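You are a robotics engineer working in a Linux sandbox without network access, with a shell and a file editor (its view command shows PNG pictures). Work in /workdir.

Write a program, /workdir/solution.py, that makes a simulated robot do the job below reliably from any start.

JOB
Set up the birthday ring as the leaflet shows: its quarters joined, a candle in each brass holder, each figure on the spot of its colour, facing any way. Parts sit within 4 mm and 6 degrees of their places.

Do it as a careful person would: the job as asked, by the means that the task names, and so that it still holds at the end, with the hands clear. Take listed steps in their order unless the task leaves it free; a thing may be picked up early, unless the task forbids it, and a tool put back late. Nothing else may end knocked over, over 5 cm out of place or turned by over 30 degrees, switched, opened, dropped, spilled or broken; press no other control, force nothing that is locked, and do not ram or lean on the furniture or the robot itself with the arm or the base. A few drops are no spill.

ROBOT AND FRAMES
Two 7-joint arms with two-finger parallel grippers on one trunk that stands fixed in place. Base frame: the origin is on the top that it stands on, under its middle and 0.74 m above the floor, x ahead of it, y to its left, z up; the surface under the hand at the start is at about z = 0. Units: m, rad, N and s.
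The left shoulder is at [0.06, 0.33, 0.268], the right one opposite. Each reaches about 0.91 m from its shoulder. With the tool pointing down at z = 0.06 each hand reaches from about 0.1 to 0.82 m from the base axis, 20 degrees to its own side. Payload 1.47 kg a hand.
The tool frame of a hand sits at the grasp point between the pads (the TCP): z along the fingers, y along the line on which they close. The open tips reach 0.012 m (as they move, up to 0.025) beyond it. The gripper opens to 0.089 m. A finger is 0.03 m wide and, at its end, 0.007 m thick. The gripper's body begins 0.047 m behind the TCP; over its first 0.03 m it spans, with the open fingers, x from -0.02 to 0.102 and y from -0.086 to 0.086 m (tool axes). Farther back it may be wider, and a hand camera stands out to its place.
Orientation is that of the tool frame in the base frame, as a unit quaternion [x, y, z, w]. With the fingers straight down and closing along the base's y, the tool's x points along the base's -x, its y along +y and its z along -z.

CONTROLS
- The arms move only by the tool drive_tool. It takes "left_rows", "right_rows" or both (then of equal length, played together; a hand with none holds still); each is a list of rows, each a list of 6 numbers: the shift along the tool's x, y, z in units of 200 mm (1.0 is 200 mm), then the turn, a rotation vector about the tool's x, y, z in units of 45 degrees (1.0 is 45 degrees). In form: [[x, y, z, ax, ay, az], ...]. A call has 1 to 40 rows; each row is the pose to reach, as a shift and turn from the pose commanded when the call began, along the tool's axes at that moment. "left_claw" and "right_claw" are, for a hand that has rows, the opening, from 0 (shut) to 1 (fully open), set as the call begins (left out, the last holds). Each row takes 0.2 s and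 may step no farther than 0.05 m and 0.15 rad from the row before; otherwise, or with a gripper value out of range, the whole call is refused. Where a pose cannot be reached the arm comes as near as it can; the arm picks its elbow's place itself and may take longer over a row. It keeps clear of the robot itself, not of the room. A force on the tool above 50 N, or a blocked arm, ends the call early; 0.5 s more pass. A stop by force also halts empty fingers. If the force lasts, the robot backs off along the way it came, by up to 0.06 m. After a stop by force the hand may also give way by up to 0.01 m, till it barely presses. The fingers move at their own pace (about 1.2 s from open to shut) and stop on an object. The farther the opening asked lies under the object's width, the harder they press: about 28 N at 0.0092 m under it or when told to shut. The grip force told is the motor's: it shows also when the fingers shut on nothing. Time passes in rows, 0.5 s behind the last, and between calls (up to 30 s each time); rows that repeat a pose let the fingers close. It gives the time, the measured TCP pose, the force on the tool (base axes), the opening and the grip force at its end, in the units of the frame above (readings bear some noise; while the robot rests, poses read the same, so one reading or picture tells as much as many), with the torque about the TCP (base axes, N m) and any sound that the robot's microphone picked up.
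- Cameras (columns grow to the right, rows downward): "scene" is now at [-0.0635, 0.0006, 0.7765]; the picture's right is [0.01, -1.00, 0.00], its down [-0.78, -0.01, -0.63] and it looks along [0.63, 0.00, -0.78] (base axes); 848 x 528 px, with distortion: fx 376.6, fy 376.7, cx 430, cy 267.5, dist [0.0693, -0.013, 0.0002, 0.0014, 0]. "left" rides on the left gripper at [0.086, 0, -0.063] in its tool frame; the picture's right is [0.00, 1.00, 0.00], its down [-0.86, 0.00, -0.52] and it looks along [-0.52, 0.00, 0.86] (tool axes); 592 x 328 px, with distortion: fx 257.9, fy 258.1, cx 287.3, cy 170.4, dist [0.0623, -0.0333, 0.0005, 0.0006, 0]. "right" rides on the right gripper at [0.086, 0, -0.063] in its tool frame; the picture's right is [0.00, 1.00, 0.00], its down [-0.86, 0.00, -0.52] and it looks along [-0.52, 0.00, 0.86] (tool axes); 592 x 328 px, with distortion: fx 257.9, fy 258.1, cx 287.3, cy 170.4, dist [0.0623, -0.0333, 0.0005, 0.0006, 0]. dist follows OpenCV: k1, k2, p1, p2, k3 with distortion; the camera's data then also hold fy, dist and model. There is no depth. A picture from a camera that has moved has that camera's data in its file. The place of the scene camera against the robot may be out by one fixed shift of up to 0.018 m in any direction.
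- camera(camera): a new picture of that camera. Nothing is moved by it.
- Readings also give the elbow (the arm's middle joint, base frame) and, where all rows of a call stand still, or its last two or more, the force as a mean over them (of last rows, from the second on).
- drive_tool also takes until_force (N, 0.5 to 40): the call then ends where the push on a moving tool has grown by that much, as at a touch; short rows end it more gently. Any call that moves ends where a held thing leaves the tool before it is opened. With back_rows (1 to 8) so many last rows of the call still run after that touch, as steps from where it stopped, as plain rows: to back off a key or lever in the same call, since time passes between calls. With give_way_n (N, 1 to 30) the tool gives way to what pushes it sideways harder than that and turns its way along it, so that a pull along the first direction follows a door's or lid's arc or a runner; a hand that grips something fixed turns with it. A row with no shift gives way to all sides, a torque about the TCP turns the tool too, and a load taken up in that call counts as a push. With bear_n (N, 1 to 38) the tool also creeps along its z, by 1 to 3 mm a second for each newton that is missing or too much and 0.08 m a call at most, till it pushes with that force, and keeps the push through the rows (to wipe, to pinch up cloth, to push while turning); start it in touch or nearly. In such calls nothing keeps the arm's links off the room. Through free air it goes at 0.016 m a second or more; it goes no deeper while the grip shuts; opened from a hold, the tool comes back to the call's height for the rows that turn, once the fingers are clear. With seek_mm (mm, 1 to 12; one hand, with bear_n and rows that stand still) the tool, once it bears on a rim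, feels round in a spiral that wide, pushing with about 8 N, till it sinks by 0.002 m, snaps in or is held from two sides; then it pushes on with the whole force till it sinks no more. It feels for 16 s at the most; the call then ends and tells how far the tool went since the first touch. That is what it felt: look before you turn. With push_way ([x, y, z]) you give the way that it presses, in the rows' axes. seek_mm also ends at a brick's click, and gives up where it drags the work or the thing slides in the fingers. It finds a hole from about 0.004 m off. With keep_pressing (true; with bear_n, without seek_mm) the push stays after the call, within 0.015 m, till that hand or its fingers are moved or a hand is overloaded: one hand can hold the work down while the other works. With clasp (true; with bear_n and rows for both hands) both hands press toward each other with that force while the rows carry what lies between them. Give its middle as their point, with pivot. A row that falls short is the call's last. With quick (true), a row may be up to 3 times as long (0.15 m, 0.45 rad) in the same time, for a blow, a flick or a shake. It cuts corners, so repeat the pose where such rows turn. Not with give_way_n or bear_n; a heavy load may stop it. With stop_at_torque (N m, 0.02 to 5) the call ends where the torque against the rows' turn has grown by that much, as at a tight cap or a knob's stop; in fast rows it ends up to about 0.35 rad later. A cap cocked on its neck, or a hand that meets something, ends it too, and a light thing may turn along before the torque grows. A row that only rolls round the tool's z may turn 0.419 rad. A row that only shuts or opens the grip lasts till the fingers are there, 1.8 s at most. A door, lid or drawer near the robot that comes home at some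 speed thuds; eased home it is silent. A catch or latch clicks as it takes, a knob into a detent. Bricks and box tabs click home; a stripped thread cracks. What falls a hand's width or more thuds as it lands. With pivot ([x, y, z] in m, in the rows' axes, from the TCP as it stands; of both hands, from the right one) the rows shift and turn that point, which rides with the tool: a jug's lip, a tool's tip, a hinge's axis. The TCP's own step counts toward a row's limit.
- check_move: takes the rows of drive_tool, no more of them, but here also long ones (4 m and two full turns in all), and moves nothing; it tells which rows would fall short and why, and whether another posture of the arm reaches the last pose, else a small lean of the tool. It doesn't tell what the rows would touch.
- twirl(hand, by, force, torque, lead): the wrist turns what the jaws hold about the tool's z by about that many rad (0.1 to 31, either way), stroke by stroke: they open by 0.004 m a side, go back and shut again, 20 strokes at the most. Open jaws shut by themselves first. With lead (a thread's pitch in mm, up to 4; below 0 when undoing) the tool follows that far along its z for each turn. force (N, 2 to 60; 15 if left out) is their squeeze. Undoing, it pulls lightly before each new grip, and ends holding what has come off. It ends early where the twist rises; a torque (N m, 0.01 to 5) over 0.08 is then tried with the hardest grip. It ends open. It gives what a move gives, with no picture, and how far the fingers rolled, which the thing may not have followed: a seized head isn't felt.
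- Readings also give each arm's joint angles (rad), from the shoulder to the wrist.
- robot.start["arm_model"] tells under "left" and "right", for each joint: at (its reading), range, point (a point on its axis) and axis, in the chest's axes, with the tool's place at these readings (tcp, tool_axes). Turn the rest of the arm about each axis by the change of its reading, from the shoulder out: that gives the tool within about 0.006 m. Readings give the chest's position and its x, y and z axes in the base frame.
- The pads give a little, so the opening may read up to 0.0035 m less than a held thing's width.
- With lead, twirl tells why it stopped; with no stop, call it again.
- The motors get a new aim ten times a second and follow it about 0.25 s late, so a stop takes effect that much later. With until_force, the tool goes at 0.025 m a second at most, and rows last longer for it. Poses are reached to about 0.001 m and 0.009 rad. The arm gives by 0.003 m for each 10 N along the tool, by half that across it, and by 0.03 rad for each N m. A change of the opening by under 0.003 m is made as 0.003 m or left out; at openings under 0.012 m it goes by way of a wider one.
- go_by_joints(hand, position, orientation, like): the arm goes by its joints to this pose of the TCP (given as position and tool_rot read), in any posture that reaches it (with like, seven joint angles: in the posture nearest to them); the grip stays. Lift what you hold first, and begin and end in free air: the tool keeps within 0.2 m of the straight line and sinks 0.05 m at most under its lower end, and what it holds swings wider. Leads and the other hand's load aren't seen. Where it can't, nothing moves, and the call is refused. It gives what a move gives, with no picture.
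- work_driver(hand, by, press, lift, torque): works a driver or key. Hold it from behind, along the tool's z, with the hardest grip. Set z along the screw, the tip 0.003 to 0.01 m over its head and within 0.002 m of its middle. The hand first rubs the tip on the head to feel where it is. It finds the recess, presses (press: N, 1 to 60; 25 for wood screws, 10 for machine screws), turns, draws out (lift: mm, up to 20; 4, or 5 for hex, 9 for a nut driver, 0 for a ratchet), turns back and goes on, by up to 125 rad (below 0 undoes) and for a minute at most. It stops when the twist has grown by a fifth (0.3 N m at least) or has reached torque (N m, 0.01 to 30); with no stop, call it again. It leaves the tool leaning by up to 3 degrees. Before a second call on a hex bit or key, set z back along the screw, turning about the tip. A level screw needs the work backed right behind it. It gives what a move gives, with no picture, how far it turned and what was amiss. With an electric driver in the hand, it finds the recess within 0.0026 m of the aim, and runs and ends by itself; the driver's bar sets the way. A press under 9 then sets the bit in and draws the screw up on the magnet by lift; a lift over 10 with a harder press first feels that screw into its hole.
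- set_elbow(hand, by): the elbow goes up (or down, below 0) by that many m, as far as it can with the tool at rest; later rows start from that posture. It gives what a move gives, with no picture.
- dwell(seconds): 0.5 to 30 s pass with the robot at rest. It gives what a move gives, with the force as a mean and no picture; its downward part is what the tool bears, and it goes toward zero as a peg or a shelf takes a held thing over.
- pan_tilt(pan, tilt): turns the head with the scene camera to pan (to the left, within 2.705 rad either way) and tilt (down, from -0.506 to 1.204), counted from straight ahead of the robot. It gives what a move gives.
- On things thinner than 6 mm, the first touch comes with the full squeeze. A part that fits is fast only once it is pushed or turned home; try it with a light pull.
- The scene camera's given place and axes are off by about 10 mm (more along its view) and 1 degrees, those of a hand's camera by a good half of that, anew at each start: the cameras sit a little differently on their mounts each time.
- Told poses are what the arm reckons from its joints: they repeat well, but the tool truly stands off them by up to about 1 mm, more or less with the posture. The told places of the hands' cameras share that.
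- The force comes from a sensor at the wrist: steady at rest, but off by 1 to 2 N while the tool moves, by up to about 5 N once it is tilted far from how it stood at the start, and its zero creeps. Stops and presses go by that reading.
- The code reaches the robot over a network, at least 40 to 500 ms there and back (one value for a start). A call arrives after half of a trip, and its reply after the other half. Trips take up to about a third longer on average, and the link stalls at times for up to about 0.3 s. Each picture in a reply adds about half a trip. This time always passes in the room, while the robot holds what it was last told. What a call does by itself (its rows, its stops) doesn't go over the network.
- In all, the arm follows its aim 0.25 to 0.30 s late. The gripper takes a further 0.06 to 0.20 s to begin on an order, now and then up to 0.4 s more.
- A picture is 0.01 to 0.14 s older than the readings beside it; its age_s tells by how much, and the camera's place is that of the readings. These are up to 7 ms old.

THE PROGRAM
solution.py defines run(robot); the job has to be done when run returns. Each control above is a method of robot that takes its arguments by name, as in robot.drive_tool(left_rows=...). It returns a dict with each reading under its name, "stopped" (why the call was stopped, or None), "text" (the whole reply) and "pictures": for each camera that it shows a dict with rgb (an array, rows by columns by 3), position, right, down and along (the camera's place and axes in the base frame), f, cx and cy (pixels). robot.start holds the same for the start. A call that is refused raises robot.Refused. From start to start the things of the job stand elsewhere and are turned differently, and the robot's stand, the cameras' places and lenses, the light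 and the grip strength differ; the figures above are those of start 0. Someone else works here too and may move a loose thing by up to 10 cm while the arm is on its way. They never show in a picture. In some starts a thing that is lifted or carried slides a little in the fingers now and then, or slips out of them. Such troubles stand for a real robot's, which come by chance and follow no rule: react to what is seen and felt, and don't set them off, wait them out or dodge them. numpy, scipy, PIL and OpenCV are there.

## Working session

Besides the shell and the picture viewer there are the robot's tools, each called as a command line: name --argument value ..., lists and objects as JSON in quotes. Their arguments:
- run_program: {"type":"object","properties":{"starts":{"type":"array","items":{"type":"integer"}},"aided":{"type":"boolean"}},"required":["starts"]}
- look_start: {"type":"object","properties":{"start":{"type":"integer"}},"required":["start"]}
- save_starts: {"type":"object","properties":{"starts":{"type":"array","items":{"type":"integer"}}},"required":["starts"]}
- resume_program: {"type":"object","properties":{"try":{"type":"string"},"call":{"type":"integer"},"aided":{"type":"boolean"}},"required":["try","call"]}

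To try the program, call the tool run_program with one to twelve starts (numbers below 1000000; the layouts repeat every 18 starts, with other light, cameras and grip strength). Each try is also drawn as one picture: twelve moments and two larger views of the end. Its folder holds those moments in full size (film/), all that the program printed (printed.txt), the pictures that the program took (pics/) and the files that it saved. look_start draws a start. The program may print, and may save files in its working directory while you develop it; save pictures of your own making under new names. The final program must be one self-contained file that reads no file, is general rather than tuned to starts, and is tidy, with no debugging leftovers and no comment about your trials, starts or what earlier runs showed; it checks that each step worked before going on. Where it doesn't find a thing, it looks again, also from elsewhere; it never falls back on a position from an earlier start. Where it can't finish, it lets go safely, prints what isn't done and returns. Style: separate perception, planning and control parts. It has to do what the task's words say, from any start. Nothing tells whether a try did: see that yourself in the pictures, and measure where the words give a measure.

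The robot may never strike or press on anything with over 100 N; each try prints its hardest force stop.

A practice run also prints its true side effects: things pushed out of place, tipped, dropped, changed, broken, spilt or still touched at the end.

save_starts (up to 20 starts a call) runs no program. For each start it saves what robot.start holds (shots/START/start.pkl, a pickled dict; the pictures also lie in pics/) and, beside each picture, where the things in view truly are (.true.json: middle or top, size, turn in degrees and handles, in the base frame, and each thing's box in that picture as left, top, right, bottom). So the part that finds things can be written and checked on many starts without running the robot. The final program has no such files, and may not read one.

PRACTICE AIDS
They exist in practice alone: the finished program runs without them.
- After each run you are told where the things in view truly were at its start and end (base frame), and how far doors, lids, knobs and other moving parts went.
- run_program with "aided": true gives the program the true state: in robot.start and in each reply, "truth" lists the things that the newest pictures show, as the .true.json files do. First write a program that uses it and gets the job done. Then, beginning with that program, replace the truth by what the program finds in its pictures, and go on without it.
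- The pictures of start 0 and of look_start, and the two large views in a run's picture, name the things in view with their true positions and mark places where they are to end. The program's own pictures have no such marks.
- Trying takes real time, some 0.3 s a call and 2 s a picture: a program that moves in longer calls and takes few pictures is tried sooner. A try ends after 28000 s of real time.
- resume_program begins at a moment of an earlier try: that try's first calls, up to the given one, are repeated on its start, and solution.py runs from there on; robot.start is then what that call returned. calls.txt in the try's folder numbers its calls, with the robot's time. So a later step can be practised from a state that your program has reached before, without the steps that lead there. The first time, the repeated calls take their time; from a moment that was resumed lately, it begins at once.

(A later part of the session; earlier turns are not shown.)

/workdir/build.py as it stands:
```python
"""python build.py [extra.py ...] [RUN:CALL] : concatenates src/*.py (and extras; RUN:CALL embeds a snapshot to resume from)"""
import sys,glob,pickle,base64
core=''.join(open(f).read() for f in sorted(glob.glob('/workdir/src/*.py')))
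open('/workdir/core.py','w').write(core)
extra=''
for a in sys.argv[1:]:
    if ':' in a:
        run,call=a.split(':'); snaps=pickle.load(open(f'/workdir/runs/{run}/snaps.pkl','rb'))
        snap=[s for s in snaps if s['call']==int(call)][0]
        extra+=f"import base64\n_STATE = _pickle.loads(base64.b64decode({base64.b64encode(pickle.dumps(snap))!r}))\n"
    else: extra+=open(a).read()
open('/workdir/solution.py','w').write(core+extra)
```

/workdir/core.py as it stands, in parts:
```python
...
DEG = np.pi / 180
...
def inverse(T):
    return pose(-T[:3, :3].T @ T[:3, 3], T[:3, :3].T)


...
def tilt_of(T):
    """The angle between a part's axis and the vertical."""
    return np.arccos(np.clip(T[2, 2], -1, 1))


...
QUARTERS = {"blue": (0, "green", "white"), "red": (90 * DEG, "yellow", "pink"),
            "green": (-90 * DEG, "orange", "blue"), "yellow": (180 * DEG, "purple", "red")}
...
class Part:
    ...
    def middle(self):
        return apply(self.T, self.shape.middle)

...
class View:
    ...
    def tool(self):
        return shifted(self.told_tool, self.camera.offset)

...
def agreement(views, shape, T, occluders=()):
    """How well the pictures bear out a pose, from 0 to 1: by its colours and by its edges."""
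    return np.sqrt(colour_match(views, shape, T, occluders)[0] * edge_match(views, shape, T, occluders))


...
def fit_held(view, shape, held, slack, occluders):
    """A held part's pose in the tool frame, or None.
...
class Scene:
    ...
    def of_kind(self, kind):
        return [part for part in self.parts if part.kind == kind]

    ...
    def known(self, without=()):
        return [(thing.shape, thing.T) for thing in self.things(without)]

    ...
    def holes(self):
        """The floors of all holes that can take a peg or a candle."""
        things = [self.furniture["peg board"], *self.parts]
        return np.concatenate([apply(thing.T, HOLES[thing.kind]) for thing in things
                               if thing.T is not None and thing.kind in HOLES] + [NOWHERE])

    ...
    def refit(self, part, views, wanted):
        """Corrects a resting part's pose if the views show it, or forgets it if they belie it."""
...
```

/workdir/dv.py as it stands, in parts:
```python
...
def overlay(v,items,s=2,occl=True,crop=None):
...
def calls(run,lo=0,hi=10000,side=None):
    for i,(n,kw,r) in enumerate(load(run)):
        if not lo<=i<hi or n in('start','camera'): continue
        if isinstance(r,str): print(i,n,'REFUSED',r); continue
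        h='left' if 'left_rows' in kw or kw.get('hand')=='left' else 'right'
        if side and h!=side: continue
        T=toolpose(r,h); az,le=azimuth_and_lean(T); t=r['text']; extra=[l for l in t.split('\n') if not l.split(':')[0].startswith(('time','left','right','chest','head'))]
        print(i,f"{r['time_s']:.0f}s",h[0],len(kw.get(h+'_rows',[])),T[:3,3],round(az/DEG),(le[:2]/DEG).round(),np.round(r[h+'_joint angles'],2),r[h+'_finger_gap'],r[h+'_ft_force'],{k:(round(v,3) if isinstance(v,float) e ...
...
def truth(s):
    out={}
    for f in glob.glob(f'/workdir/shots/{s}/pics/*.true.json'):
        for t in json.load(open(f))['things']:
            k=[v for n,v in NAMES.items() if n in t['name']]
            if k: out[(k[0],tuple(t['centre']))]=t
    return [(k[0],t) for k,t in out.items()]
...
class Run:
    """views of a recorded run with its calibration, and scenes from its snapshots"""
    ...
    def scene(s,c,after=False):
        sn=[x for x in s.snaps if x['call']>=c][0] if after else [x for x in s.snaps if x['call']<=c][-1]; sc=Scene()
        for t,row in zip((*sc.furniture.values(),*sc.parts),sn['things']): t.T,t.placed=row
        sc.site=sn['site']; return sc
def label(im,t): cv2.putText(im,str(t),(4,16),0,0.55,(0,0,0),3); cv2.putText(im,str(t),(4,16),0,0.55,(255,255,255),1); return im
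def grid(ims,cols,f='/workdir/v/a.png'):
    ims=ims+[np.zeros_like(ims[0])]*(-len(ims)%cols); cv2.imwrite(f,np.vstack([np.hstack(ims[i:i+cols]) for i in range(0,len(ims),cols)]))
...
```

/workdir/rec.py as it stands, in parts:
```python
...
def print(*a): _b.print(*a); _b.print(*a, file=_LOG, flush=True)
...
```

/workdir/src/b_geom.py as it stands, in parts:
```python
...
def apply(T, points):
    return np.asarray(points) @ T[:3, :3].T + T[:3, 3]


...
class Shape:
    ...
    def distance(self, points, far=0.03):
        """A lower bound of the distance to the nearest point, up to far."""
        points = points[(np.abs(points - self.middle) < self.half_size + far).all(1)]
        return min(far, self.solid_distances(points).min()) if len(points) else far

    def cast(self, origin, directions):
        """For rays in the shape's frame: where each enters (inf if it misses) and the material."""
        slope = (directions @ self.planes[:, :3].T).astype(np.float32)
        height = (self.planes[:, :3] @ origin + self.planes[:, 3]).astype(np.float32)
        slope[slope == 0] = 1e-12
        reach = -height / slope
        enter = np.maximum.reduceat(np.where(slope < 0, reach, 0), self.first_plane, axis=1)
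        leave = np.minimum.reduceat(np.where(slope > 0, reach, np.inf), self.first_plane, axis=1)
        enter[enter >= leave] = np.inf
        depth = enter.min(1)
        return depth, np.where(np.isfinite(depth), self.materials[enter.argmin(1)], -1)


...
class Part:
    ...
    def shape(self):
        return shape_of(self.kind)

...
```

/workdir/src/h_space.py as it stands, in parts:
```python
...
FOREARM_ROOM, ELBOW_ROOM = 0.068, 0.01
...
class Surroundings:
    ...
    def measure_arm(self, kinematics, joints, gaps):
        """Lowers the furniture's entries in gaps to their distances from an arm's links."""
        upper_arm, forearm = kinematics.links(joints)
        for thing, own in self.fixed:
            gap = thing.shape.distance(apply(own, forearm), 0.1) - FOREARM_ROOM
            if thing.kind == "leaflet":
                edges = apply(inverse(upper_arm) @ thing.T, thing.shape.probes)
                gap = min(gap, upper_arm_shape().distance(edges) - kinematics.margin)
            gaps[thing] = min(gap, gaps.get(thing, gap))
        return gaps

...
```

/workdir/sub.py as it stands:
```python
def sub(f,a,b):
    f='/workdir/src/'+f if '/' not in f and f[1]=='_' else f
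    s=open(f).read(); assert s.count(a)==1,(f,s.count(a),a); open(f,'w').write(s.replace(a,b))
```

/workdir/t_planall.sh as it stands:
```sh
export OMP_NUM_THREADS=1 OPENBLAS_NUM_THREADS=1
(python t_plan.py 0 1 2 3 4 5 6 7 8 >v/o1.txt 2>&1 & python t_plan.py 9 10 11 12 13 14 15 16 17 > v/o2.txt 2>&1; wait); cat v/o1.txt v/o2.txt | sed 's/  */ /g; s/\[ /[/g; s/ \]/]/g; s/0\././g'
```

View /workdir/v/a.png

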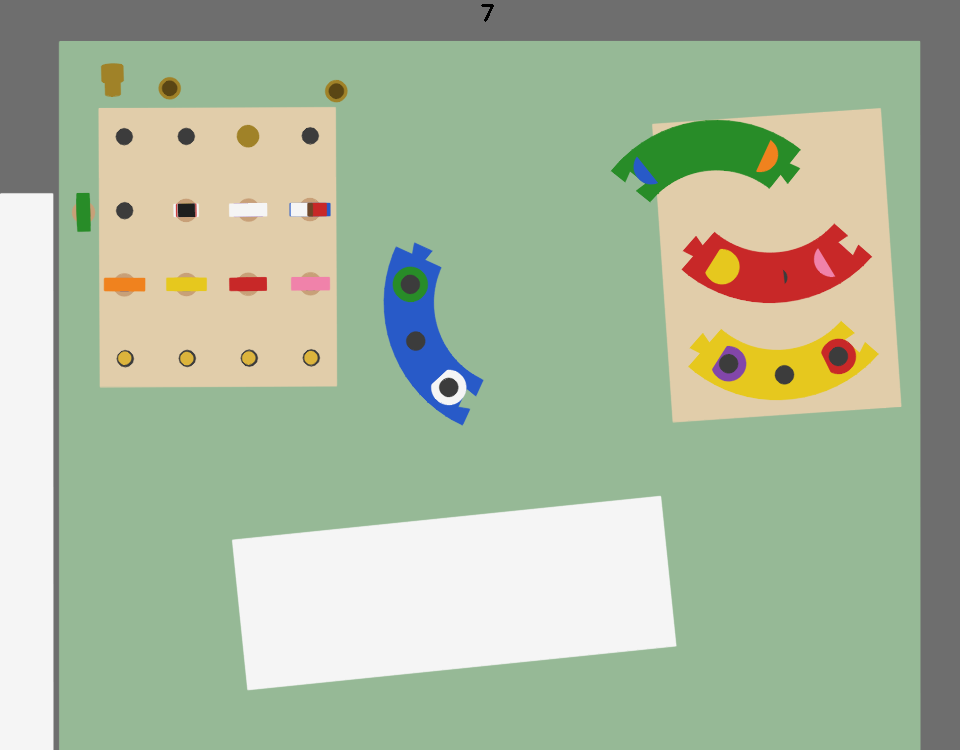

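```bash
cd /workdir && cat > /tmp/e4.py <<'EOF'
import sys; sys.path.insert(0,'/workdir')
from sub import sub
sub('b_geom.py','''    def cast(self, origin, directions):''','''    def box_distance(self, points):
        """The distance to the nearest point, for a shape that is made of boxes."""
        heights = np.maximum(points @ self.planes[:, :3].T + self.planes[:, 3], 0)
        return np.sqrt(np.add.reduceat(heights ** 2, self.first_plane, axis=1).min())

    def cast(self, origin, directions):''')
sub('h_space.py','thing.shape.distance(apply(own, forearm), 0.1) - FOREARM_ROOM','thing.shape.box_distance(apply(own, forearm)) - FOREARM_ROOM')
EOF
python /tmp/e4.py && python build.py rec.py; python t22.py | sed 's/np.float64//g; s/[()]//g'
```

```text
[[-0.02 -0.2   0.98  0.71]
 [ 1.    0.04  0.02  0.39]
 [-0.05  0.98  0.2   0.01]
 [ 0.    0.    0.    1.  ]]
5.8 left 2.5 1 [  1. -31.] [-6.9, -25.5, -20.5, -3.5, 5.8, 5.7, -3.4, -29.1] [5.8, 6.6, 7.0] [-0.12  0.71  0.05  1.88] table 6
5.2 left 1.9 1 [  1. -31.] [-7.2, -26.0, -22.5, -3.8, 5.2, 5.0, -4.2, -29.8] [5.5, 6.3, 6.7] [-0.12  0.71  0.05  1.88] table 4
3.5 left 1.5 1 [  1. -21.] [-49.6, -4.2, -8.2, -3.7, 3.5, 2.6, -7.8, -30.6] [3.5, 5.7, 5.4] [-0.1   0.74  0.01  1.72] table 4
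0.5 left 1.2 1 [  0. -11.] [-33.6, -4.6, -8.1, -5.2, 0.5, -0.6, -10.3, -31.2] [0.9, 2.5, 3.3] [-0.09  0.78  0.    1.56] table 5
-1.3 left 1.8 1 [  0. -11.] [-29.6, -5.8, -8.5, -6.3, -1.3, -2.7, -12.3, -32.4] [-0.3, 1.5, 2.3] [-0.09  0.8   0.    1.5 ] table 7
-2.9 left 1.8 1 [ 0. -1.] [-2.9, -12.1, -11.0, -11.9, -10.2, -12.8, -21.0, -35.8] [-7.3, -6.9, -3.4] [-0.09  0.94  0.    1.2 ] table 8
-4.8 left 2.9 1 [  1. -41.] [-28.8, -4.8, -8.4, -5.7, -37.6, -42.8, -27.5, -23.2] [-0.1, -1.1, 0.1] [-0.22  0.74  0.16  1.99] table 6
-5.2 left 1.6 1 [ 0. -1.] [-14.9, -9.9, -9.4, -8.8, -5.2, -7.1, -15.9, -33.5] [-3.5, -3.3, -0.3] [-0.09  0.86  0.    1.34] table 7
-5.8 left 1.5 -1 [-15.  -1.] [-29.0, -5.8, -11.1, -11.1, -12.0, -13.9, -20.8, -33.2] [-7.9, -8.2, -5.5] [-0.18  0.95  0.01  1.2 ] table 2
-7.6 left 1.1 1 [ 0. -1.] [-8.9, -11.7, -10.2, -10.4, -7.6, -9.9, -18.4, -34.7] [-5.3, -5.0, -1.8] [-0.09  0.9   0.    1.27] table 7
-7.8 left 0.5 1 [ 0. -1.] [-9.2, -11.7, -10.2, -10.6, -7.8, -10.2, -18.8, -35.3] [-5.4, -5.1, -2.0] [-0.09  0.91  0.    1.27] table 5
-7.9 left 2.3 -1 [-15.  -1.] [-21.1, -7.9, -11.7, -12.4, -14.4, -16.7, -23.3, -34.6] [-9.2, -9.5, -6.6] [-0.18  1.    0.01  1.11] table 2
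```

```bash
cd /workdir && time bash t_planall.sh
```

```text
== start 0 site [.502 .002] 30
 candle l c.4 (g.0 p.0 r.0) w12 [.441 .37 .071] az1 lean0 -> [.663 .362 .073] az-2 lean0 tilt0H 13 8 1.0s
 moves 21 8s
== start 1 site [.458 .014] 45
 boat l c7.4 (g2.4 p.7 r.0) w40 [.532 .095 .029] az-80 lean45 -> [.623 .09 .033] az-30 lean50 tilt0 pick-roll-.03 19 21 .1s
 heart l c7.1 (g2.9 p.1 r.0) w38 [.449 .093 .029] az67 lean46 -> [.614 -.039 .056] az105 lean50 tilt0 31 20 .2s
 moves 22 3s
== start 2 site [.49 -.002] 0
 house r c7.6 (g2.9 p.1 r.0) w37 [.495 .086 .029] az60 lean47 -> [.64 .078 .049] az-90 lean50 tilt0 17 26 .1s
 moves 21 2s
== start 3 site [.498 -.01] 60
 green r c1.9 (g.0 p.3 r.1) w50 [.73 -.173 .032] az71 lean13 -> [.591 -.067 .026] az60 lean10 FINAL pick-roll.33 12 7 .0s
 moves 20 1s
== start 4 site [.482 -.002] 0
 holder l c6.1 (g.0 p.8 r.0) w21 [.666 .438 .03] az88 lean6 -> [.587 .1 .031] az-0 lean3 tilt77 16 15 4.3s
 holder l c3.2 (g.0 p.1 r.1) w21 [.593 .1 .03] az-0 lean17 -> [.604 .096 .032] az15 lean60 tilt0 5 15 .1s
 moves 22 7s
== start 5 site [.486 .002] 150
 candle l c.8 (g.0 p.0 r.0) w12 [.448 .378 .072] az3 lean0 -> [.67 .316 .073] az-0 lean0 tilt0H 14 8 1.3s
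 moves 21 8s
== start 6 site [.486 .002] 0
 holder l c3.9 (g.0 p.1 r.0) w21 [.637 .126 .03] az-101 lean16 -> [.624 .096 .032] az15 lean60 tilt0 18 25 .1s
 boat l c6.7 (g2.4 p.1 r.0) w40 [.471 .11 .029] az90 lean45 -> [.575 -.201 .042] az105 lean50 tilt0 put-roll-.10 21 17 .1s
 moves 22 3s
== start 7 site [.474 -.002] 0
 holder l c7.5 (g.6 p.9 r.0) w21 [.73 .388 .032] az1 lean21 -> [.55 -.02 .034] az-0 lean23 tilt77 pick-roll-.41 11 13 3.1s
 holder r c3.9 (g.0 p.1 r.0) w21 [.553 -.02 .03] az-0 lean17 -> [.606 .072 .032] az30 lean60 tilt0 13 17 .1s
 holder l c1.8 (g.0 p.4 r.2) w21 [.706 .165 .041] az-12 lean10 -> [.581 -.001 .047] az-15 lean10 FINAL pick-roll-.35 12 8 .1s
 holder l c1.2 (g.0 p.6 r.2) w21 [.709 .331 .041] az-3 lean10 -> [.473 -.109 .047] az-75 lean10 FINAL pick-roll-.36 11 15 .1s
 holder l c1.6 (g.0 p1.3 r.2) w21 [.665 .253 .047] az-10 lean1 -> [.474 .108 .047] az-75 lean0 FINAL pick-roll-.34 12 11 .1s
 tree l c5.0 (g2.3 p1.3 r.2) w37 [.588 .41 .047] az-88 lean20 -> [.566 -.063 .052] az-120 lean20 FINAL pick-roll-.33 put-roll-.00 13 14 .3s
 moves 22 6s
== start 8 site [.462 .026] 45
 heart l c11.4 (g2.9 p.1 r.1) w38 [.524 .126 .027] az-79 lean4 -> [.62 .052 .028] az-90 lean5 tilt95 14 6 1.1s
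 heart r c7.1 (g2.4 p.2 r.0) w38 [.62 .035 .027] az90 lean45 -> [.625 .061 .053] az-75 lean50 tilt0 put-roll.72 21 26 .1s
 moves 22 5s
== start 9 site [.466 .006] 30
 green l c9.0 (g4.0 p.1 r1.0) w51 [.707 -.174 .038] az-53 lean35 -> [.568 -.035 .028] az-120 lean40 FINAL pick-roll.69 19 16 .8s
 candle l c.9 (g.0 p.1 r.0) w12 [.448 .377 .071] az1 lean1 -> [.67 .191 .073] az-15 lean0 tilt0H 11 10 1.7s
 moves 21 9s
== start 10 site [.47 .002] 0
 holder r c5.6 (g.6 p.6 r.1) w21 [.678 .119 .03] az87 lean48 -> [.61 -.063 .031] az120 lean40 tilt0 pick-roll.76 21 18 4.0s
 house r c6.7 (g2.9 p.1 r.0) w37 [.558 .073 .029] az55 lean46 -> [.626 .078 .049] az-75 lean50 tilt0 put-roll.72 21 25 2.7s
 lighthouse l c1.6 (g.0 p.0 r.0) w12 [.597 .316 .062] az-90 lean0 -> [.64 .04 .056] az-30 lean0 tilt0 15 11 3.1s
 holder l c9.0 (g1.2 p1.9 r.0) w21 [.57 .437 .036] az-86 lean34 -> [.457 .083 .036] az-45 lean33 tilt77 15 11 4.6s
 holder l c3.6 (g.6 p.2 r.0) w21 [.445 .095 .029] az-45 lean37 -> [.387 .148 .039] az-60 lean40 tilt0 12 15 .2s
 moves 25 19s
== start 11 site [.498 .006] 15
 holder l c4.0 (g.0 p.2 r.0) w21 [.646 .124 .03] az-90 lean15 -> [.626 .092 .032] az30 lean60 tilt0 17 26 .1s
 holder l c.8 (g.0 p.3 r.2) w21 [.7 .418 .041] az52 lean1 -> [.47 .112 .047] az-60 lean0 FINAL pick-roll-.33 15 18 .1s
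 boat l c.5 (g.0 p.1 r.0) w12 [.712 .175 .056] az-92 lean0 -> [.576 -.072 .062] az-45 lean0 FINAL pick-roll-.00 11 10 .0s
 lighthouse l c.2 (g.0 p.0 r.0) w12 [.715 .328 .056] az66 lean1 -> [.576 .084 .062] az-30 lean0 FINAL pick-roll-.33 15 15 .0s
 moves 21 3s
== start 12 site [.454 .006] 0
 green r c3.9 (g2.0 p.3 r.1) w51 [.663 -.21 .035] az61 lean12 -> [.397 -.087 .026] az-30 lean10 FINAL pick-roll-.33 12 18 .4s
 candle l c.3 (g.0 p.1 r.0) w12 [.399 .379 .072] az3 lean0 -> [.621 .317 .073] az-0 lean0 tilt0H 14 8 .4s
 moves 21 3s
== start 13 site [.53 .03] 45
 holder l c1.1 (g.0 p.0 r.0) w21 [.663 .074 .041] az-21 lean1 -> [.38 .12 .041] az-30 lean0 tilt0 13 10 2.2s
 holder l c.4 (g.0 p.0 r.2) w21 [.38 .12 .041] az-30 lean0 -> [.608 -.048 .047] az-30 lean0 FINAL put-roll.00 4 10 .0s
 lighthouse l c.1 (g.0 p.0 r.0) w12 [.716 .391 .057] az25 lean0 -> [.558 .136 .062] az-15 lean0 FINAL pick-roll-.33 11 10 .3s
 candle l c.5 (g.0 p.1 r.0) w12 [.449 .379 .073] az2 lean0 -> [.671 .317 .073] az-0 lean0 tilt0H 9 8 .3s
 moves 22 6s
== start 14 site [.49 .002] 15
 holder l c1.6 (g.6 p.0 r.8) w21 [.726 .283 .041] az-7 lean1 -> [.605 .025 .047] az-30 lean0 FINAL pick-roll.32 14 10 .2s
 moves 20 2s
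== start 15 site [.486 -.006] 15
 moves 20 2s
== start 16 site [.486 .002] 0
 holder l c8.8 (g1.2 p1.5 r.2) w21 [.636 .43 .032] az-85 lean15 -> [.486 .102 .032] az-42 lean15 tilt77 17 12 5.8s
 holder l c3.5 (g.0 p.1 r.0) w21 [.471 .109 .03] az135 lean17 -> [.606 -.092 .032] az-30 lean60 tilt0 put-roll-.05 30 31 1.3s
 house l c9.1 (g2.3 p.1 r.0) w37 [.686 .095 .029] az-70 lean5 -> [.629 .08 .029] az180 lean5 tilt95 15 18 1.0s
 house l c6.1 (g2.4 p.2 r.0) w37 [.622 .08 .028] az-0 lean45 -> [.63 .083 .046] az-120 lean50 tilt0 33 25 .1s
 holder l c2.5 (g.6 p.0 r.8) w21 [.725 .219 .041] az-8 lean0 -> [.493 -.115 .047] az-45 lean0 FINAL pick-roll.64 12 13 .3s
 holder l c1.7 (g.6 p.2 r.8) w21 [.721 .284 .041] az1 lean1 -> [.383 -.005 .047] az-45 lean0 FINAL pick-roll.32 14 14 .1s
 moves 24 12s
== start 17 site [.498 -.002] 30
 moves 20 2s
real	0m56.717s
user	1m38.299s
sys	0m0.139s
```

```bash
cd /workdir && cat > t24.py <<'EOF'
from dv import *
R=Run('013_start23'); sc=R.scene(198); p=min(sc.of_kind('holder'),key=lambda p:np.linalg.norm(p.middle[:2]-(0.42,0.41)))
sc.refit(p,[R[199]],True); v=R[203]; exp=inverse(v.tool)@p.T; print(exp.round(4)); occ=sc.known([p])
ims=[label(overlay(R[199],[(p.shape,p.T)],5,crop=(p.middle,190)),199)]
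held=fit_held(v,p.shape,exp,0,occ)
ims.append(label(overlay(v,[(p.shape,p.T)],5,crop=(p.middle,190)),'203 expected %.2f'%agreement([v],p.shape,p.T,occ)))
ims.append(label(overlay(v,[(p.shape,v.tool@held)],5,crop=(p.middle,190)),'203 fit %.2f'%agreement([v],p.shape,v.tool@held,occ)))
for c in (207,213):
    v=R[c]; T=v.tool@exp; mid=apply(T,p.shape.middle)
    ims.append(label(overlay(v,[],5,crop=(mid,190)),c))
    ims.append(label(overlay(v,[(p.shape,T)],5,crop=(mid,190)),f'{c} expected {agreement([v],p.shape,T,occ):.2f}'))
    T=v.tool@held;ims.append(label(overlay(v,[(p.shape,T)],5,crop=(mid,190)),f'{c} fit {agreement([v],p.shape,T,occ):.2f}'))
grid(ims,3); calls('013_start23',198,206)
EOF
python t24.py
```

```text
[[ 0.4708  0.8121 -0.3447  0.0073]
 [ 0.8646 -0.5024 -0.0029  0.0004]
 [-0.1755 -0.2966 -0.9387  0.04  ]
 [ 0.      0.      0.      1.    ]]
198 443s l 13 [0.422  0.4112 0.1332] -55 [16. 13.] [-0.05 -0.03 -0.01  2.36 -0.33  1.06 -0.82] 0.0308 [0.3, 0.3, 0.3] {'left_claw': 0.349} 
200 447s l 3 [0.423  0.4093 0.041 ] -55 [17. 11.] [-0.05  0.17 -0.03  2.44 -0.44  0.77 -0.69] 0.0308 [0.4, 0.6, 0.3] {'until_force': 4.0} 
201 448s l 2 [0.4232 0.4093 0.0367] -55 [17. 11.] [-0.05  0.18 -0.03  2.44 -0.44  0.75 -0.68] 0.0308 [0.2, 0.3, 0.3] {'until_force': 4.0} 
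202 450s l 1 [0.4231 0.4093 0.0367] -55 [17. 11.] [-0.05  0.18 -0.03  2.44 -0.44  0.75 -0.68] 0.0207 [0.1, 0.5, 0.4] {'left_claw': 0.0} 
204 455s l 3 [0.4204 0.4093 0.1334] -55 [17. 11.] [-0.04 -0.06 -0.01  2.39 -0.35  1.03 -0.8 ] 0.0207 [0.3, 0.4, -0.3] {'until_force': 15} 
205 458s l 10 [0.46   0.0954 0.1395] -61 [17. 10.] [ 0.33  0.33  0.3   1.86 -0.25  1.29 -0.33] 0.0207 [0.2, 0.4, 0.0]  
```

View /workdir/v/a.png

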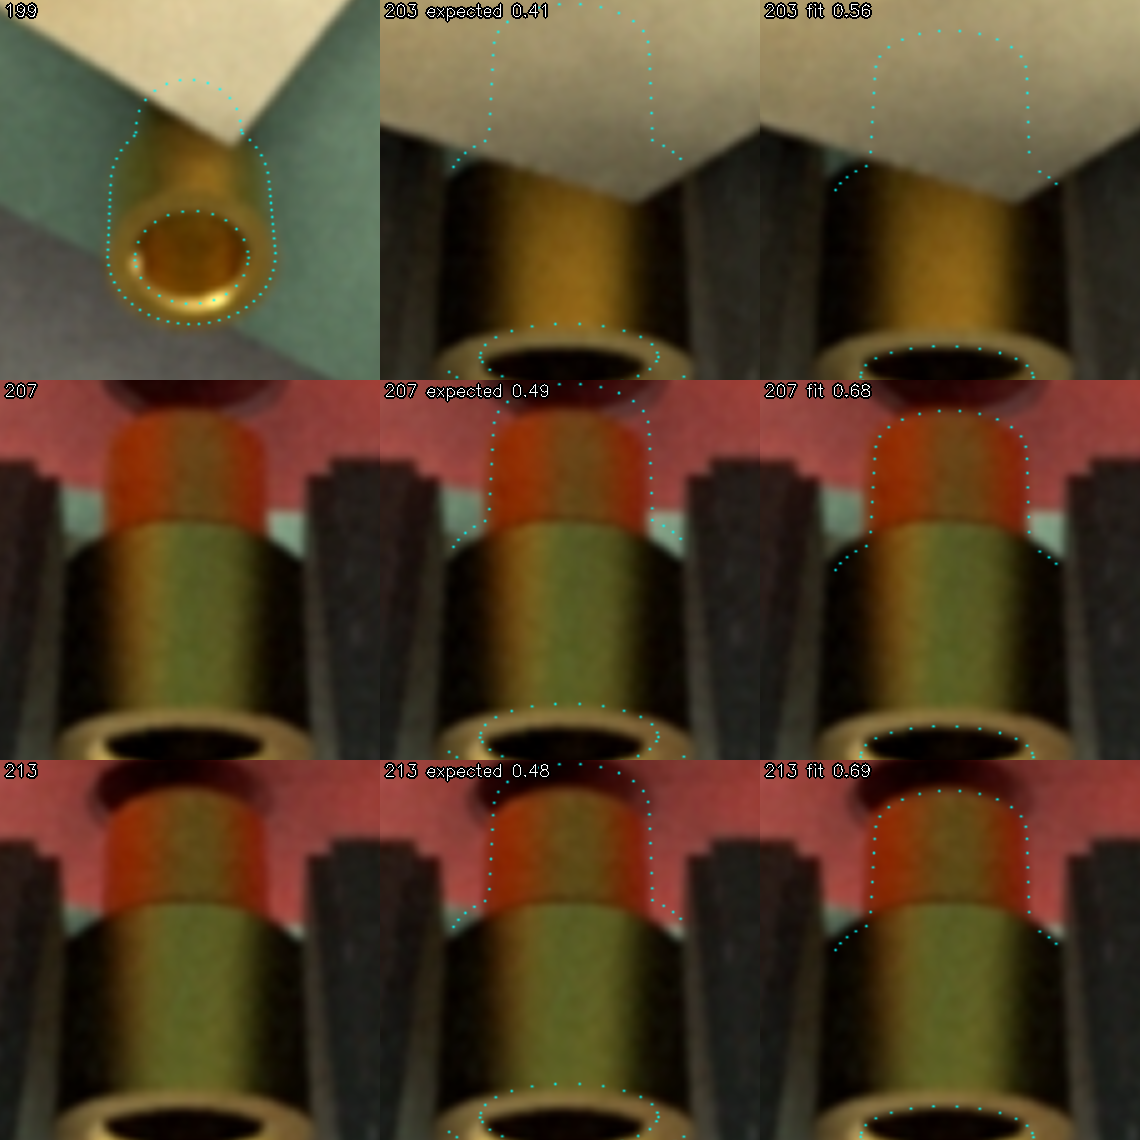

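```bash
cd /workdir && cat > t25.py <<'EOF'
from dv import *
for run in ['011_start14','011_start17']+[f'013_start{s}' for s in (19,22,23,24,28,31)]:
    R=Run(run); sc=R.scene(R.snaps[0]['call']); out=[]
    for p in sc.parts:
        if p.T is None: continue
        H=sc.holes(); d=np.linalg.norm((H-p.T[:3,3])[:,:2],axis=1)
        if p.kind not in QUARTERS and p.upright and d.min()<0.005: out.append(f'{p.kind[:3]}H{(p.T[2,3]-H[d.argmin(),2])*1000:.1f}/{tilt_of(p.T)/DEG:.0f}')
        else: out.append(f'{p.kind[:3]}{apply(p.T,p.shape.corners)[:,2].min()*1000:.1f}/{tilt_of(p.T)/DEG:.0f}')
    print(run,[ (a[3]*1000).round(1)[2] for a in R.snaps[0]['arms']],' '.join(out))
EOF
python t25.py; grep -h "of 0 gap" runs/013*/printed.txt | awk '{print $3}' | tr '\n' ' '; echo; grep -h "of 14 gap" runs/013*/printed.txt | awk '{print $3}' | sort -n | tr '\n' ' '
```

```text
011_start14 [np.float64(0.9), np.float64(0.1)] blu-0.2/0 red8.8/0 gre8.6/0 yel8.9/0 staH0.4/0 boaH0.2/0 tre-0.3/0 ligH0.1/0 hou0.1/0 fouH-0.1/1 heaH0.4/0 fisH-0.1/0 holH-15.0/1 holH-15.0/0 holH-15.0/0 holH-15.0/0 canH-1.2/0 canH-1.2/0 canH-0.8/0 canH-0.6/0
011_start17 [np.float64(0.2), np.float64(0.8)] blu-0.1/0 red8.7/0 gre0.4/5 yel8.9/0 staH0.5/0 boaH0.4/0 treH0.3/0 lig1.0/1 houH0.3/0 fou0.1/1 heaH0.4/0 fisH0.0/1 holH-15.0/0 holH-15.0/1 holH-15.0/0 holH-15.0/1 canH-1.2/0 canH-0.9/0 canH-0.8/0 canH-0.7/0
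013_start19 [np.float64(0.7), np.float64(0.9)] blu-0.2/0 red8.6/1 gre8.6/0 yel9.0/0 staH0.2/0 boa-0.3/94 tre0.4/0 ligH0.2/0 houH-0.0/1 fouH-0.3/1 hea-0.2/96 fisH-0.1/0 holH-15.0/1 holH-15.0/0 holH-15.0/1 holH-15.0/1 canH-1.0/0 canH-0.8/0 canH-1.4/0 canH-1.3/0
013_start22 [np.float64(0.6), np.float64(1.1)] blu-0.3/0 red8.6/0 gre8.5/0 yel8.7/0 staH1.0/0 boaH0.3/0 treH0.5/1 ligH0.7/0 houH0.4/1 fouH0.2/1 heaH0.6/0 fisH0.8/1 hol-0.8/75 holH-15.0/1 holH-15.0/1 holH-15.0/1 canH-0.5/0 canH-1.0/0 canH-0.0/0 canH-0.0/0
013_start23 [np.float64(1.7), np.float64(1.5)] blu-0.2/0 red9.0/0 gre9.6/0 yel9.0/0 staH0.4/0 boaH0.2/0 treH0.4/0 ligH0.5/0 houH0.3/0 fouH-0.2/1 heaH0.4/1 fisH-0.1/0 holH-15.0/2 holH-15.0/1 holH-15.0/2 holH-15.0/1 canH-2.1/0 canH-1.8/0 canH-0.7/0 canH-1.5/0
013_start24 [np.float64(0.9), np.float64(0.5)] blu-0.1/0 red8.6/0 gre-0.7/6 yel8.4/1 staH0.4/0 boa-0.2/95 treH0.1/0 ligH0.3/0 houH0.2/0 fouH-0.2/1 heaH0.4/0 fisH-0.2/1 holH-15.0/1 hol-0.7/76 holH-15.0/0 holH-15.0/0 canH-1.2/0 canH-1.0/0 canH-1.2/0 canH-0.4/0
013_start28 [np.float64(0.9), np.float64(0.9)] blu-0.0/0 red8.9/0 gre8.7/0 yel9.0/0 staH0.2/0 boaH-0.1/0 tre-0.4/0 ligH-0.1/0 hou-0.5/96 fouH-0.4/1 hea-0.2/0 fisH-0.4/1 hol-1.0/88 holH-15.0/0 holH-15.0/1 hol-1.6/76 canH-1.4/0 canH-1.4/0 canH-0.3/0 canH-1.5/0
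013_start31 [np.float64(0.9), np.float64(0.9)] blu-0.2/0 red8.9/0 gre8.8/0 yel8.8/0 staH-0.0/0 boa-0.1/1 tre0.0/0 lig-0.0/1 hou-0.1/0 fouH-0.4/1 heaH0.1/1 fisH-0.5/1 holH-15.0/1 holH-15.0/1 holH-15.0/1 holH-15.0/1 canH-1.5/0 canH-1.7/0 canH-1.6/0 canH-1.2/0
0.5 0.4 0.1 1.0 1.2 -3.4 1.6 1.1 -0.1 0.2 -0.0 0.5 -0.2 1.2 -4.1 2.7 -0.3 1.0 0.7 0.6 
-1.9 -1.7 -0.7 -0.5 -0.4 -0.4 -0.3 -0.3 -0.1 -0.1 -0.0 0.0 0.1 0.1 0.1 0.1 0.1 0.1 0.2 0.2 0.2 0.3 0.3 0.3 0.4 0.4 0.4 0.4 0.5 0.5 0.5 0.5 0.5 0.6 0.6 0.6 0.6 0.6 0.6 0.6 0.7 0.7 0.7 0.7 0.7 0.7 0.8 0.8 0.8 0.8 0.9 0.9 0.9 1.0 1.0 1.1 1.1 1.1 1.1 1.1 1.1 1.2 1.2 1.2 1.2 1.3 1.3 1.4 1.4 1.4 1.5 1.5 1.5 1.5 1.5 1.6 1.6 1.6 1.6 1.6 1.6 1.7 1.7 1.8 1.8 1.9 1.9 2.0 2.0 2.1 2.2 2.3 2.5 2.9 3.1 3.8 4.5 5.0 5.0 5.9 11.1 11.6 11.9 
```

```bash
cd /workdir && sed -i 's/H=sc.holes(); d=/H=sc.holes(); H=H[H[:,2]<0.01]; d=/' t25.py && python t25.py | grep -o "^0[0-9a-z_]*\|hol[^ ]*" | tr '\n' ' '; cat > t26.py <<'EOF'
from dv import *
R=Run('013_start23')
for sn in R.snaps[:14]:
    sc=R.scene(sn['call']); p=min(sc.of_kind('holder'),key=lambda p:np.linalg.norm(p.middle[:2]-(0.42,0.41))); print(sn['call'],p.T[:3,3],round(tilt_of(p.T)/DEG,1))
print([(k,t['centre']) for k,t in truth(5) if k=='holder'])
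EOF
python t26.py
```

```text
011_start14 hol-0.4/1 hol-0.1/0 hol-0.7/0 holH-0.7/0 011_start17 hol0.0/0 hol-0.1/1 holH-0.1/0 hol-0.1/1 013_start19 hol-0.2/1 hol0.1/0 holH-0.5/1 holH-0.4/1 013_start22 hol-0.8/75 holH-0.0/1 holH0.2/1 holH0.1/1 013_start23 hol-0.6/2 hol0.1/1 hol-1.6/2 holH-0.2/1 013_start24 hol-0.2/1 hol-0.7/76 holH-0.3/0 hol-0.3/0 013_start28 hol-1.0/88 holH-0.7/0 hol-0.8/1 hol-1.6/76 013_start31 hol-0.2/1 hol-0.1/1 holH-0.6/1 holH-0.5/1 56 [ 0.4175  0.4142 -0.0014] 1.7
72 [ 0.4175  0.4142 -0.0014] 1.7
90 [ 0.4175  0.4142 -0.0014] 1.7
106 [ 0.4175  0.4142 -0.0014] 1.7
122 [ 0.4175  0.4142 -0.0014] 1.7
137 [ 0.4175  0.4142 -0.0014] 1.7
152 [ 0.4175  0.4142 -0.0014] 1.7
167 [ 0.4175  0.4142 -0.0014] 1.7
182 [ 0.4175  0.4142 -0.0014] 1.7
197 [ 0.4175  0.4142 -0.0014] 1.7
257 [ 0.3862  0.136  -0.0003] 1.1
272 [0.4641 0.0978 0.0063] 0.0
287 [0.464  0.0981 0.0062] 0.1
302 [0.464  0.0981 0.0062] 0.1
[('holder', [0.716, 0.379, 0.015]), ('holder', [0.419, 0.414, 0.015]), ('holder', [0.484, 0.154, 0.015]), ('holder', [0.671, 0.378, 0.021])]
```

```bash
cd /workdir && for s in 19 22 23 24 28 31; do echo == $s; awk '/MOVE/{p=($3=="yellow")} p' runs/013_start$s/printed.txt | grep -v hardest | cut -c1-170 | sed 's/  */ /g' | head -75; done; grep -h "of 20 gap" runs/01[13]*/printed.txt | awk '{print $3}' | tr '\n' ' '
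```

```text
== 19
[147] MOVE yellow r c0.6 (g0.0 p0.2 r0.1) w50 [ 0.367 -0.25 0.036] az92 lean0 -> [ 0.362 -0.04 0.026] az120 lean0 FINAL t=358
[149] refit yellow (0.1 0.4 0.2)(0.2 0.3 -0.0) 0.88
[153] held (-0.1 0.5 0.1)(0.2 -0.4 0.2) 0.80
[156] refit red unseen
[156] refit green (1.2 -0.1 -0.2)(0.1 0.0 -0.1) 0.90
[158] held (0.0 -0.1 -0.0)(0.3 0.1 -0.0) 0.76
[158] refit red unseen
[158] refit green (0.2 0.2 0.6)(-0.0 -0.0 0.1) 0.84
[160] lower 20.0 of 20 gap 0.0512 off (-0.3 1.9)
[162] held (0.0 -0.0 -0.0)(0.0 -0.4 0.0) 0.76
[162] refit red unseen
[162] refit green (-0.4 0.1 0.1)(0.0 0.0 0.0) 0.82
[164] lower 0.9 of 20 gap 0.0512 off (-0.4 1.3)
[167] refit red (1.7 -0.4 0.5)(-0.1 -0.0 -0.3) 0.79
[167] refit green (-0.6 0.0 0.3)(-0.1 0.2 -0.2) 0.86
[167] refit yellow (-1.1 -0.5 0.7)(0.1 0.3 -0.0) 0.83
[167] misfit (1.1 1.1 0.5)
== 22
[228] MOVE yellow r c0.6 (g0.0 p0.2 r0.1) w50 [ 0.446 -0.282 0.035] az92 lean0 -> [ 0.376 -0.035 0.026] az106 lean0 FINAL t=483
[230] refit yellow (-0.0 -0.2 0.7)(0.4 0.1 -0.0) 0.86
[234] held (0.5 0.3 0.1)(-0.0 0.3 -0.2) 0.80
[237] refit red (-1.1 -0.8 1.0)(-0.3 0.3 0.2) 0.84
[237] refit green (0.4 0.0 0.2)(-0.0 -0.1 -0.0) 0.93
[239] held (-0.0 0.0 0.1)(0.3 0.2 -0.1) 0.76
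[239] refit red unseen
[239] refit green (0.5 -0.3 0.2)(-0.0 -0.0 -0.2) 0.86
[241] lower 0.3 of 20 gap 0.0512 off (0.7 -0.2)
[244] refit red (1.2 -0.9 -0.8)(0.0 0.0 0.5) 0.88
[244] refit green (-0.9 1.2 0.2)(0.1 0.1 -0.2) 0.91
[244] refit yellow (0.6 -0.5 -0.6)(0.6 0.3 -0.3) 0.85
[244] misfit (0.4 -0.1 0.4)
== 23
[106] MOVE yellow r c0.5 (g0.0 p0.1 r0.1) w50 [ 0.465 -0.289 0.036] az91 lean0 -> [ 0.38 -0.036 0.027] az104 lean0 FINAL t=227
[108] refit yellow (-0.0 0.5 0.9)(0.2 0.2 0.1) 0.88
[112] held (0.2 0.3 0.0)(-0.1 0.3 -0.3) 0.82
[115] refit red (-1.2 -0.4 0.8)(-0.2 0.3 0.1) 0.87
[115] refit green (0.6 -0.1 0.0)(0.0 -0.1 -0.0) 0.92
[117] held (0.0 -0.0 0.0)(0.0 0.1 -0.1) 0.78
[117] refit red (0.6 0.5 -0.4)(0.0 0.0 -0.3) 0.80
[117] refit green (0.1 0.4 0.5)(-0.1 -0.0 -0.1) 0.88
[119] lower -0.3 of 20 gap 0.0512 off (0.9 1.1)
[122] refit red (0.7 0.5 -0.7)(-0.0 -0.0 0.2) 0.91
[122] refit green (-0.6 0.9 0.0)(0.0 0.1 -0.4) 0.90
[122] refit yellow (-0.6 -0.4 0.0)(-0.0 -0.1 -0.3) 0.89
[122] misfit (0.6 0.8 0.4)
== 24
[146] MOVE yellow r c0.5 (g0.0 p0.1 r0.1) w50 [ 0.451 -0.277 0.036] az90 lean1 -> [0.378 0.002 0.026] az90 lean0 FINAL t=327
[148] refit yellow (0.1 0.8 0.7)(0.8 0.1 -0.3) 0.82
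[152] held (0.1 0.5 0.0)(0.0 -0.1 0.2) 0.81
[155] refit red (-0.1 -1.2 0.9)(0.1 0.0 0.0) 0.84
[155] refit green (0.9 -0.9 -0.3)(0.0 0.0 0.5) 0.91
[157] held (-0.2 0.1 0.0)(0.0 -0.1 -0.1) 0.78
[157] refit red (-0.3 0.5 0.6)(-0.0 -0.0 -0.3) 0.77
[157] refit green (0.0 0.4 0.1)(-0.0 -0.1 0.0) 0.86
[159] lower 20.1 of 20 gap 0.0511 off (1.2 0.8)
[161] held (-0.0 0.1 0.0)(-0.0 -0.2 -0.0) 0.78
[161] refit red (0.5 0.1 -0.0)(-0.0 -0.0 -0.4) 0.78
[161] refit green (-0.1 0.0 0.2)(0.0 0.0 -0.1) 0.86
[163] lower -0.1 of 20 gap 0.0511 off (0.5 0.0)
[166] refit red (0.1 -0.3 -0.8)(-0.1 0.0 0.0) 0.87
[166] refit green (-0.7 0.5 0.7)(-0.0 0.0 0.2) 0.89
[166] refit yellow (-0.6 -0.7 0.9)(0.2 0.0 -0.0) 0.88
[166] misfit (1.0 1.8 0.5)
== 28
[294] MOVE yellow r c0.7 (g0.0 p0.2 r0.1) w50 [ 0.453 -0.241 0.036] az101 lean0 -> [ 0.357 -0.005 0.026] az-90 lean0 FINAL t=709
[296] refit yellow (0.0 0.3 0.5)(0.2 -0.2 -0.0) 0.88
[300] held (-0.2 0.2 -0.0)(0.3 -0.2 0.2) 0.85
[304] refit red (-0.2 -0.6 0.0)(-0.0 -0.0 -0.2) 0.92
[304] refit green (-0.9 -0.5 0.5)(-0.1 0.0 0.3) 0.88
[306] held (0.0 0.1 0.0)(0.3 -0.0 -0.1) 0.75
[306] refit red (-0.0 -0.1 0.6)(0.1 -0.1 0.0) 0.88
[306] refit green (0.4 0.5 0.3)(-0.0 -0.2 -0.3) 0.76
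[308] lower 0.3 of 20 gap 0.0513 off (1.2 -0.8)
[311] refit red (1.2 -0.6 -0.0)(-0.1 0.1 0.2) 0.91
[311] refit green (-0.1 -0.6 -0.3)(0.1 0.3 0.4) 0.92
[311] refit yellow (-0.1 0.4 0.0)(-0.6 0.3 -0.2) 0.88
[311] misfit (0.2 0.2 0.3)
== 31
[126] MOVE yellow r c0.6 (g0.0 p0.2 r0.1) w50 [ 0.459 -0.213 0.036] az80 lean0 -> [ 0.451 -0.048 0.027] az135 lean0 FINAL t=283
[128] refit yellow (0.1 0.4 0.7)(0.4 0.1 -0.1) 0.86
[132] held (0.4 -0.3 0.2)(0.5 0.6 -0.5) 0.76
[135] refit red (-0.8 -1.4 0.6)(-0.2 0.1 0.4) 0.79
[135] refit green (0.7 0.4 -0.1)(0.0 0.0 0.0) 0.82
[137] held (-0.0 0.1 0.1)(-0.1 -0.0 -0.1) 0.72
[137] refit red (0.4 0.4 0.1)(0.1 0.0 -0.7) 0.79
[137] refit green (0.9 0.6 0.5)(0.0 -0.0 0.7) 0.63
[139] lower 19.1 of 20 gap 0.0511 off (0.1 0.7)
[141] held (-0.1 0.1 0.1)(-0.3 0.0 -0.0) 0.73
[141] refit red unseen
[141] refit green (0.5 -0.3 -0.3)(0.0 -0.1 0.2) 0.66
[144] !! stopped in row 2 (right hand): it sank and bears again, or is held from two sides; the commanded pose is now the measured one
[144] press seek_mm (1.8 -0.2 -6.9) 2.7deg F(0.1 0.3 0.9)
[144] lower 12.6 of 20 gap 0.0511 off (1.9 -0.5)
[146] held (-0.1 -0.0 -0.1)(-0.6 -2.6 0.2) 0.73
[146] refit red (1.6 -0.4 -0.3)(-0.1 0.0 1.0) 0.81
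[146] refit green (-0.9 -0.3 0.2)(-0.0 0.1 -0.6) 0.57
[148] held (-0.1 0.1 -0.0)(-0.3 -0.3 -0.1) 0.77
[148] refit red (0.0 -0.0 0.8)(0.1 -0.0 -0.2) 0.83
[148] refit green (-0.4 0.1 0.3)(0.0 -0.1 0.1) 0.72
[150] lower 19.0 of 20 gap 0.0511 off (0.6 -0.8)
[152] held (-0.0 0.0 -0.0)(-0.1 -0.2 -0.0) 0.77
[152] refit red (0.2 -0.1 0.1)(-0.0 0.0 0.2) 0.85
[152] refit green (-0.1 -0.0 -0.1)(-0.1 0.0 -0.3) 0.74
[155] !! stopped in row 2 (right hand): it sank and bears again, or is held from two sides; the commanded pose is now the measured one
[155] press seek_mm (1.0 -0.4 -6.6) 3.6deg F(0.2 0.5 1.1)
[155] lower 12.4 of 20 gap 0.0511 off (1.6 -0.9)
[157] held (-0.1 -0.0 -0.1)(-0.2 -2.0 0.1) 0.76
[157] refit red (0.6 -0.1 -1.5)(-0.2 -0.0 -0.0) 0.83
[157] refit green (0.5 -0.1 -0.1)(0.1 -0.1 0.4) 0.62
[159] held (-0.1 0.1 -0.0)(-0.1 -0.2 -0.0) 0.78
[159] refit red (-0.4 0.2 1.2)(0.1 0.0 -0.1) 0.82
[159] refit green (-1.3 0.2 0.5)(-0.1 0.1 -0.4) 0.76
[162] press give_way_n (-0.0 0.3 -3.3) 0.9deg F(-0.7 -0.6 5.6)
[162] lower 4.3 of 20 gap 0.0511 off (0.6 -0.2)
[164] held (0.1 -0.1 -0.0)(0.4 -1.4 0.2) 0.76
[164] refit red (-0.5 -0.4 0.7)(0.1 0.0 -0.2) 0.85
[164] refit green (0.2 -1.3 0.0)(-0.0 0.0 0.3) 0.82
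[167] press give_way_n (0.4 0.8 -2.8) 1.4deg F(-0.4 -0.5 4.3)
[167] lower 3.7 of 20 gap 0.0511 off (0.3 0.5)
[170] refit red (0.8 0.8 -2.3)(-0.1 -0.1 0.5) 0.93
[170] refit green (0.3 0.1 0.4)(0.0 0.0 -0.1) 0.84
[170] refit yellow (0.2 -0.2 2.1)(-1.7 -1.1 -0.4) 0.79
[170] misfit (1.5 7.0 3.8)
[170] MOVE yellow r c1.0 (g0.0 p0.5 r0.1) w50 [ 0.452 -0.048 0.03 ] az-45 lean4 -> [ 0.453 -0.049 0.027] az-45 lean0 FINAL t=356
[173] refit yellow (-0.2 0.4 1.0)(0.4 1.0 0.3) 0.86
[177] held (-0.1 -0.3 -0.2)(1.2 -0.5 -0.1) 0.68
[180] refit red (-0.4 -0.3 0.4)(-0.0 -0.0 -0.4) 0.90
[180] refit green (0.9 -0.1 -1.3)(-0.1 -0.0 0.5) 0.81
[182] held (0.1 0.1 -0.2)(-0.1 0.2 0.0) 0.69
[182] refit red (-0.2 2.0 -1.3)(-0.0 0.1 0.1) 0.91
[182] refit green (-0.4 -0.9 0.7)(0.1 -0.0 -0.5) 0.78
[184] lower 17.2 of 20 gap 0.0511 off (1.0 0.3)
[186] held (0.0 0.0 -0.2)(-0.1 -0.1 -0.0) 0.70
[186] refit red (1.4 0.5 0.3)(0.0 0.0 -0.7) 0.86
[186] refit green (0.1 0.2 0.2)(-0.0 -0.0 -0.5) 0.81
[189] !! stopped in row 2 (right hand): it sank and bears again, or is held from two sides; the commanded pose is now the measured one
[189] press seek_mm (-0.4 -1.0 -18.0) 1.4deg F(0.4 -0.1 0.4)
[189] lower -0.8 of 20 gap 0.0511 off (0.0 -0.4)
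[192] refit red (0.0 -0.5 0.2)(0.1 -0.1 -0.1) 0.90
[192] refit green (-0.0 1.0 -0.5)(-0.1 -0.0 -0.4) 0.84
[192] refit yellow (0.1 0.3 -0.0)(0.2 0.9 -0.0) 0.87
[192] misfit (0.9 0.5 0.3)
-0.5 0.6 19.1 0.1 1.0 0.2 19.1 -0.6 0.1 1.0 20.0 0.9 -0.2 -0.7 0.3 -0.0 -0.4 -0.3 -0.8 0.1 20.1 -0.1 3.5 0.2 0.3 1.0 -0.7 19.1 12.6 19.0 12.4 4.3 3.7 17.2 -0.8 
```

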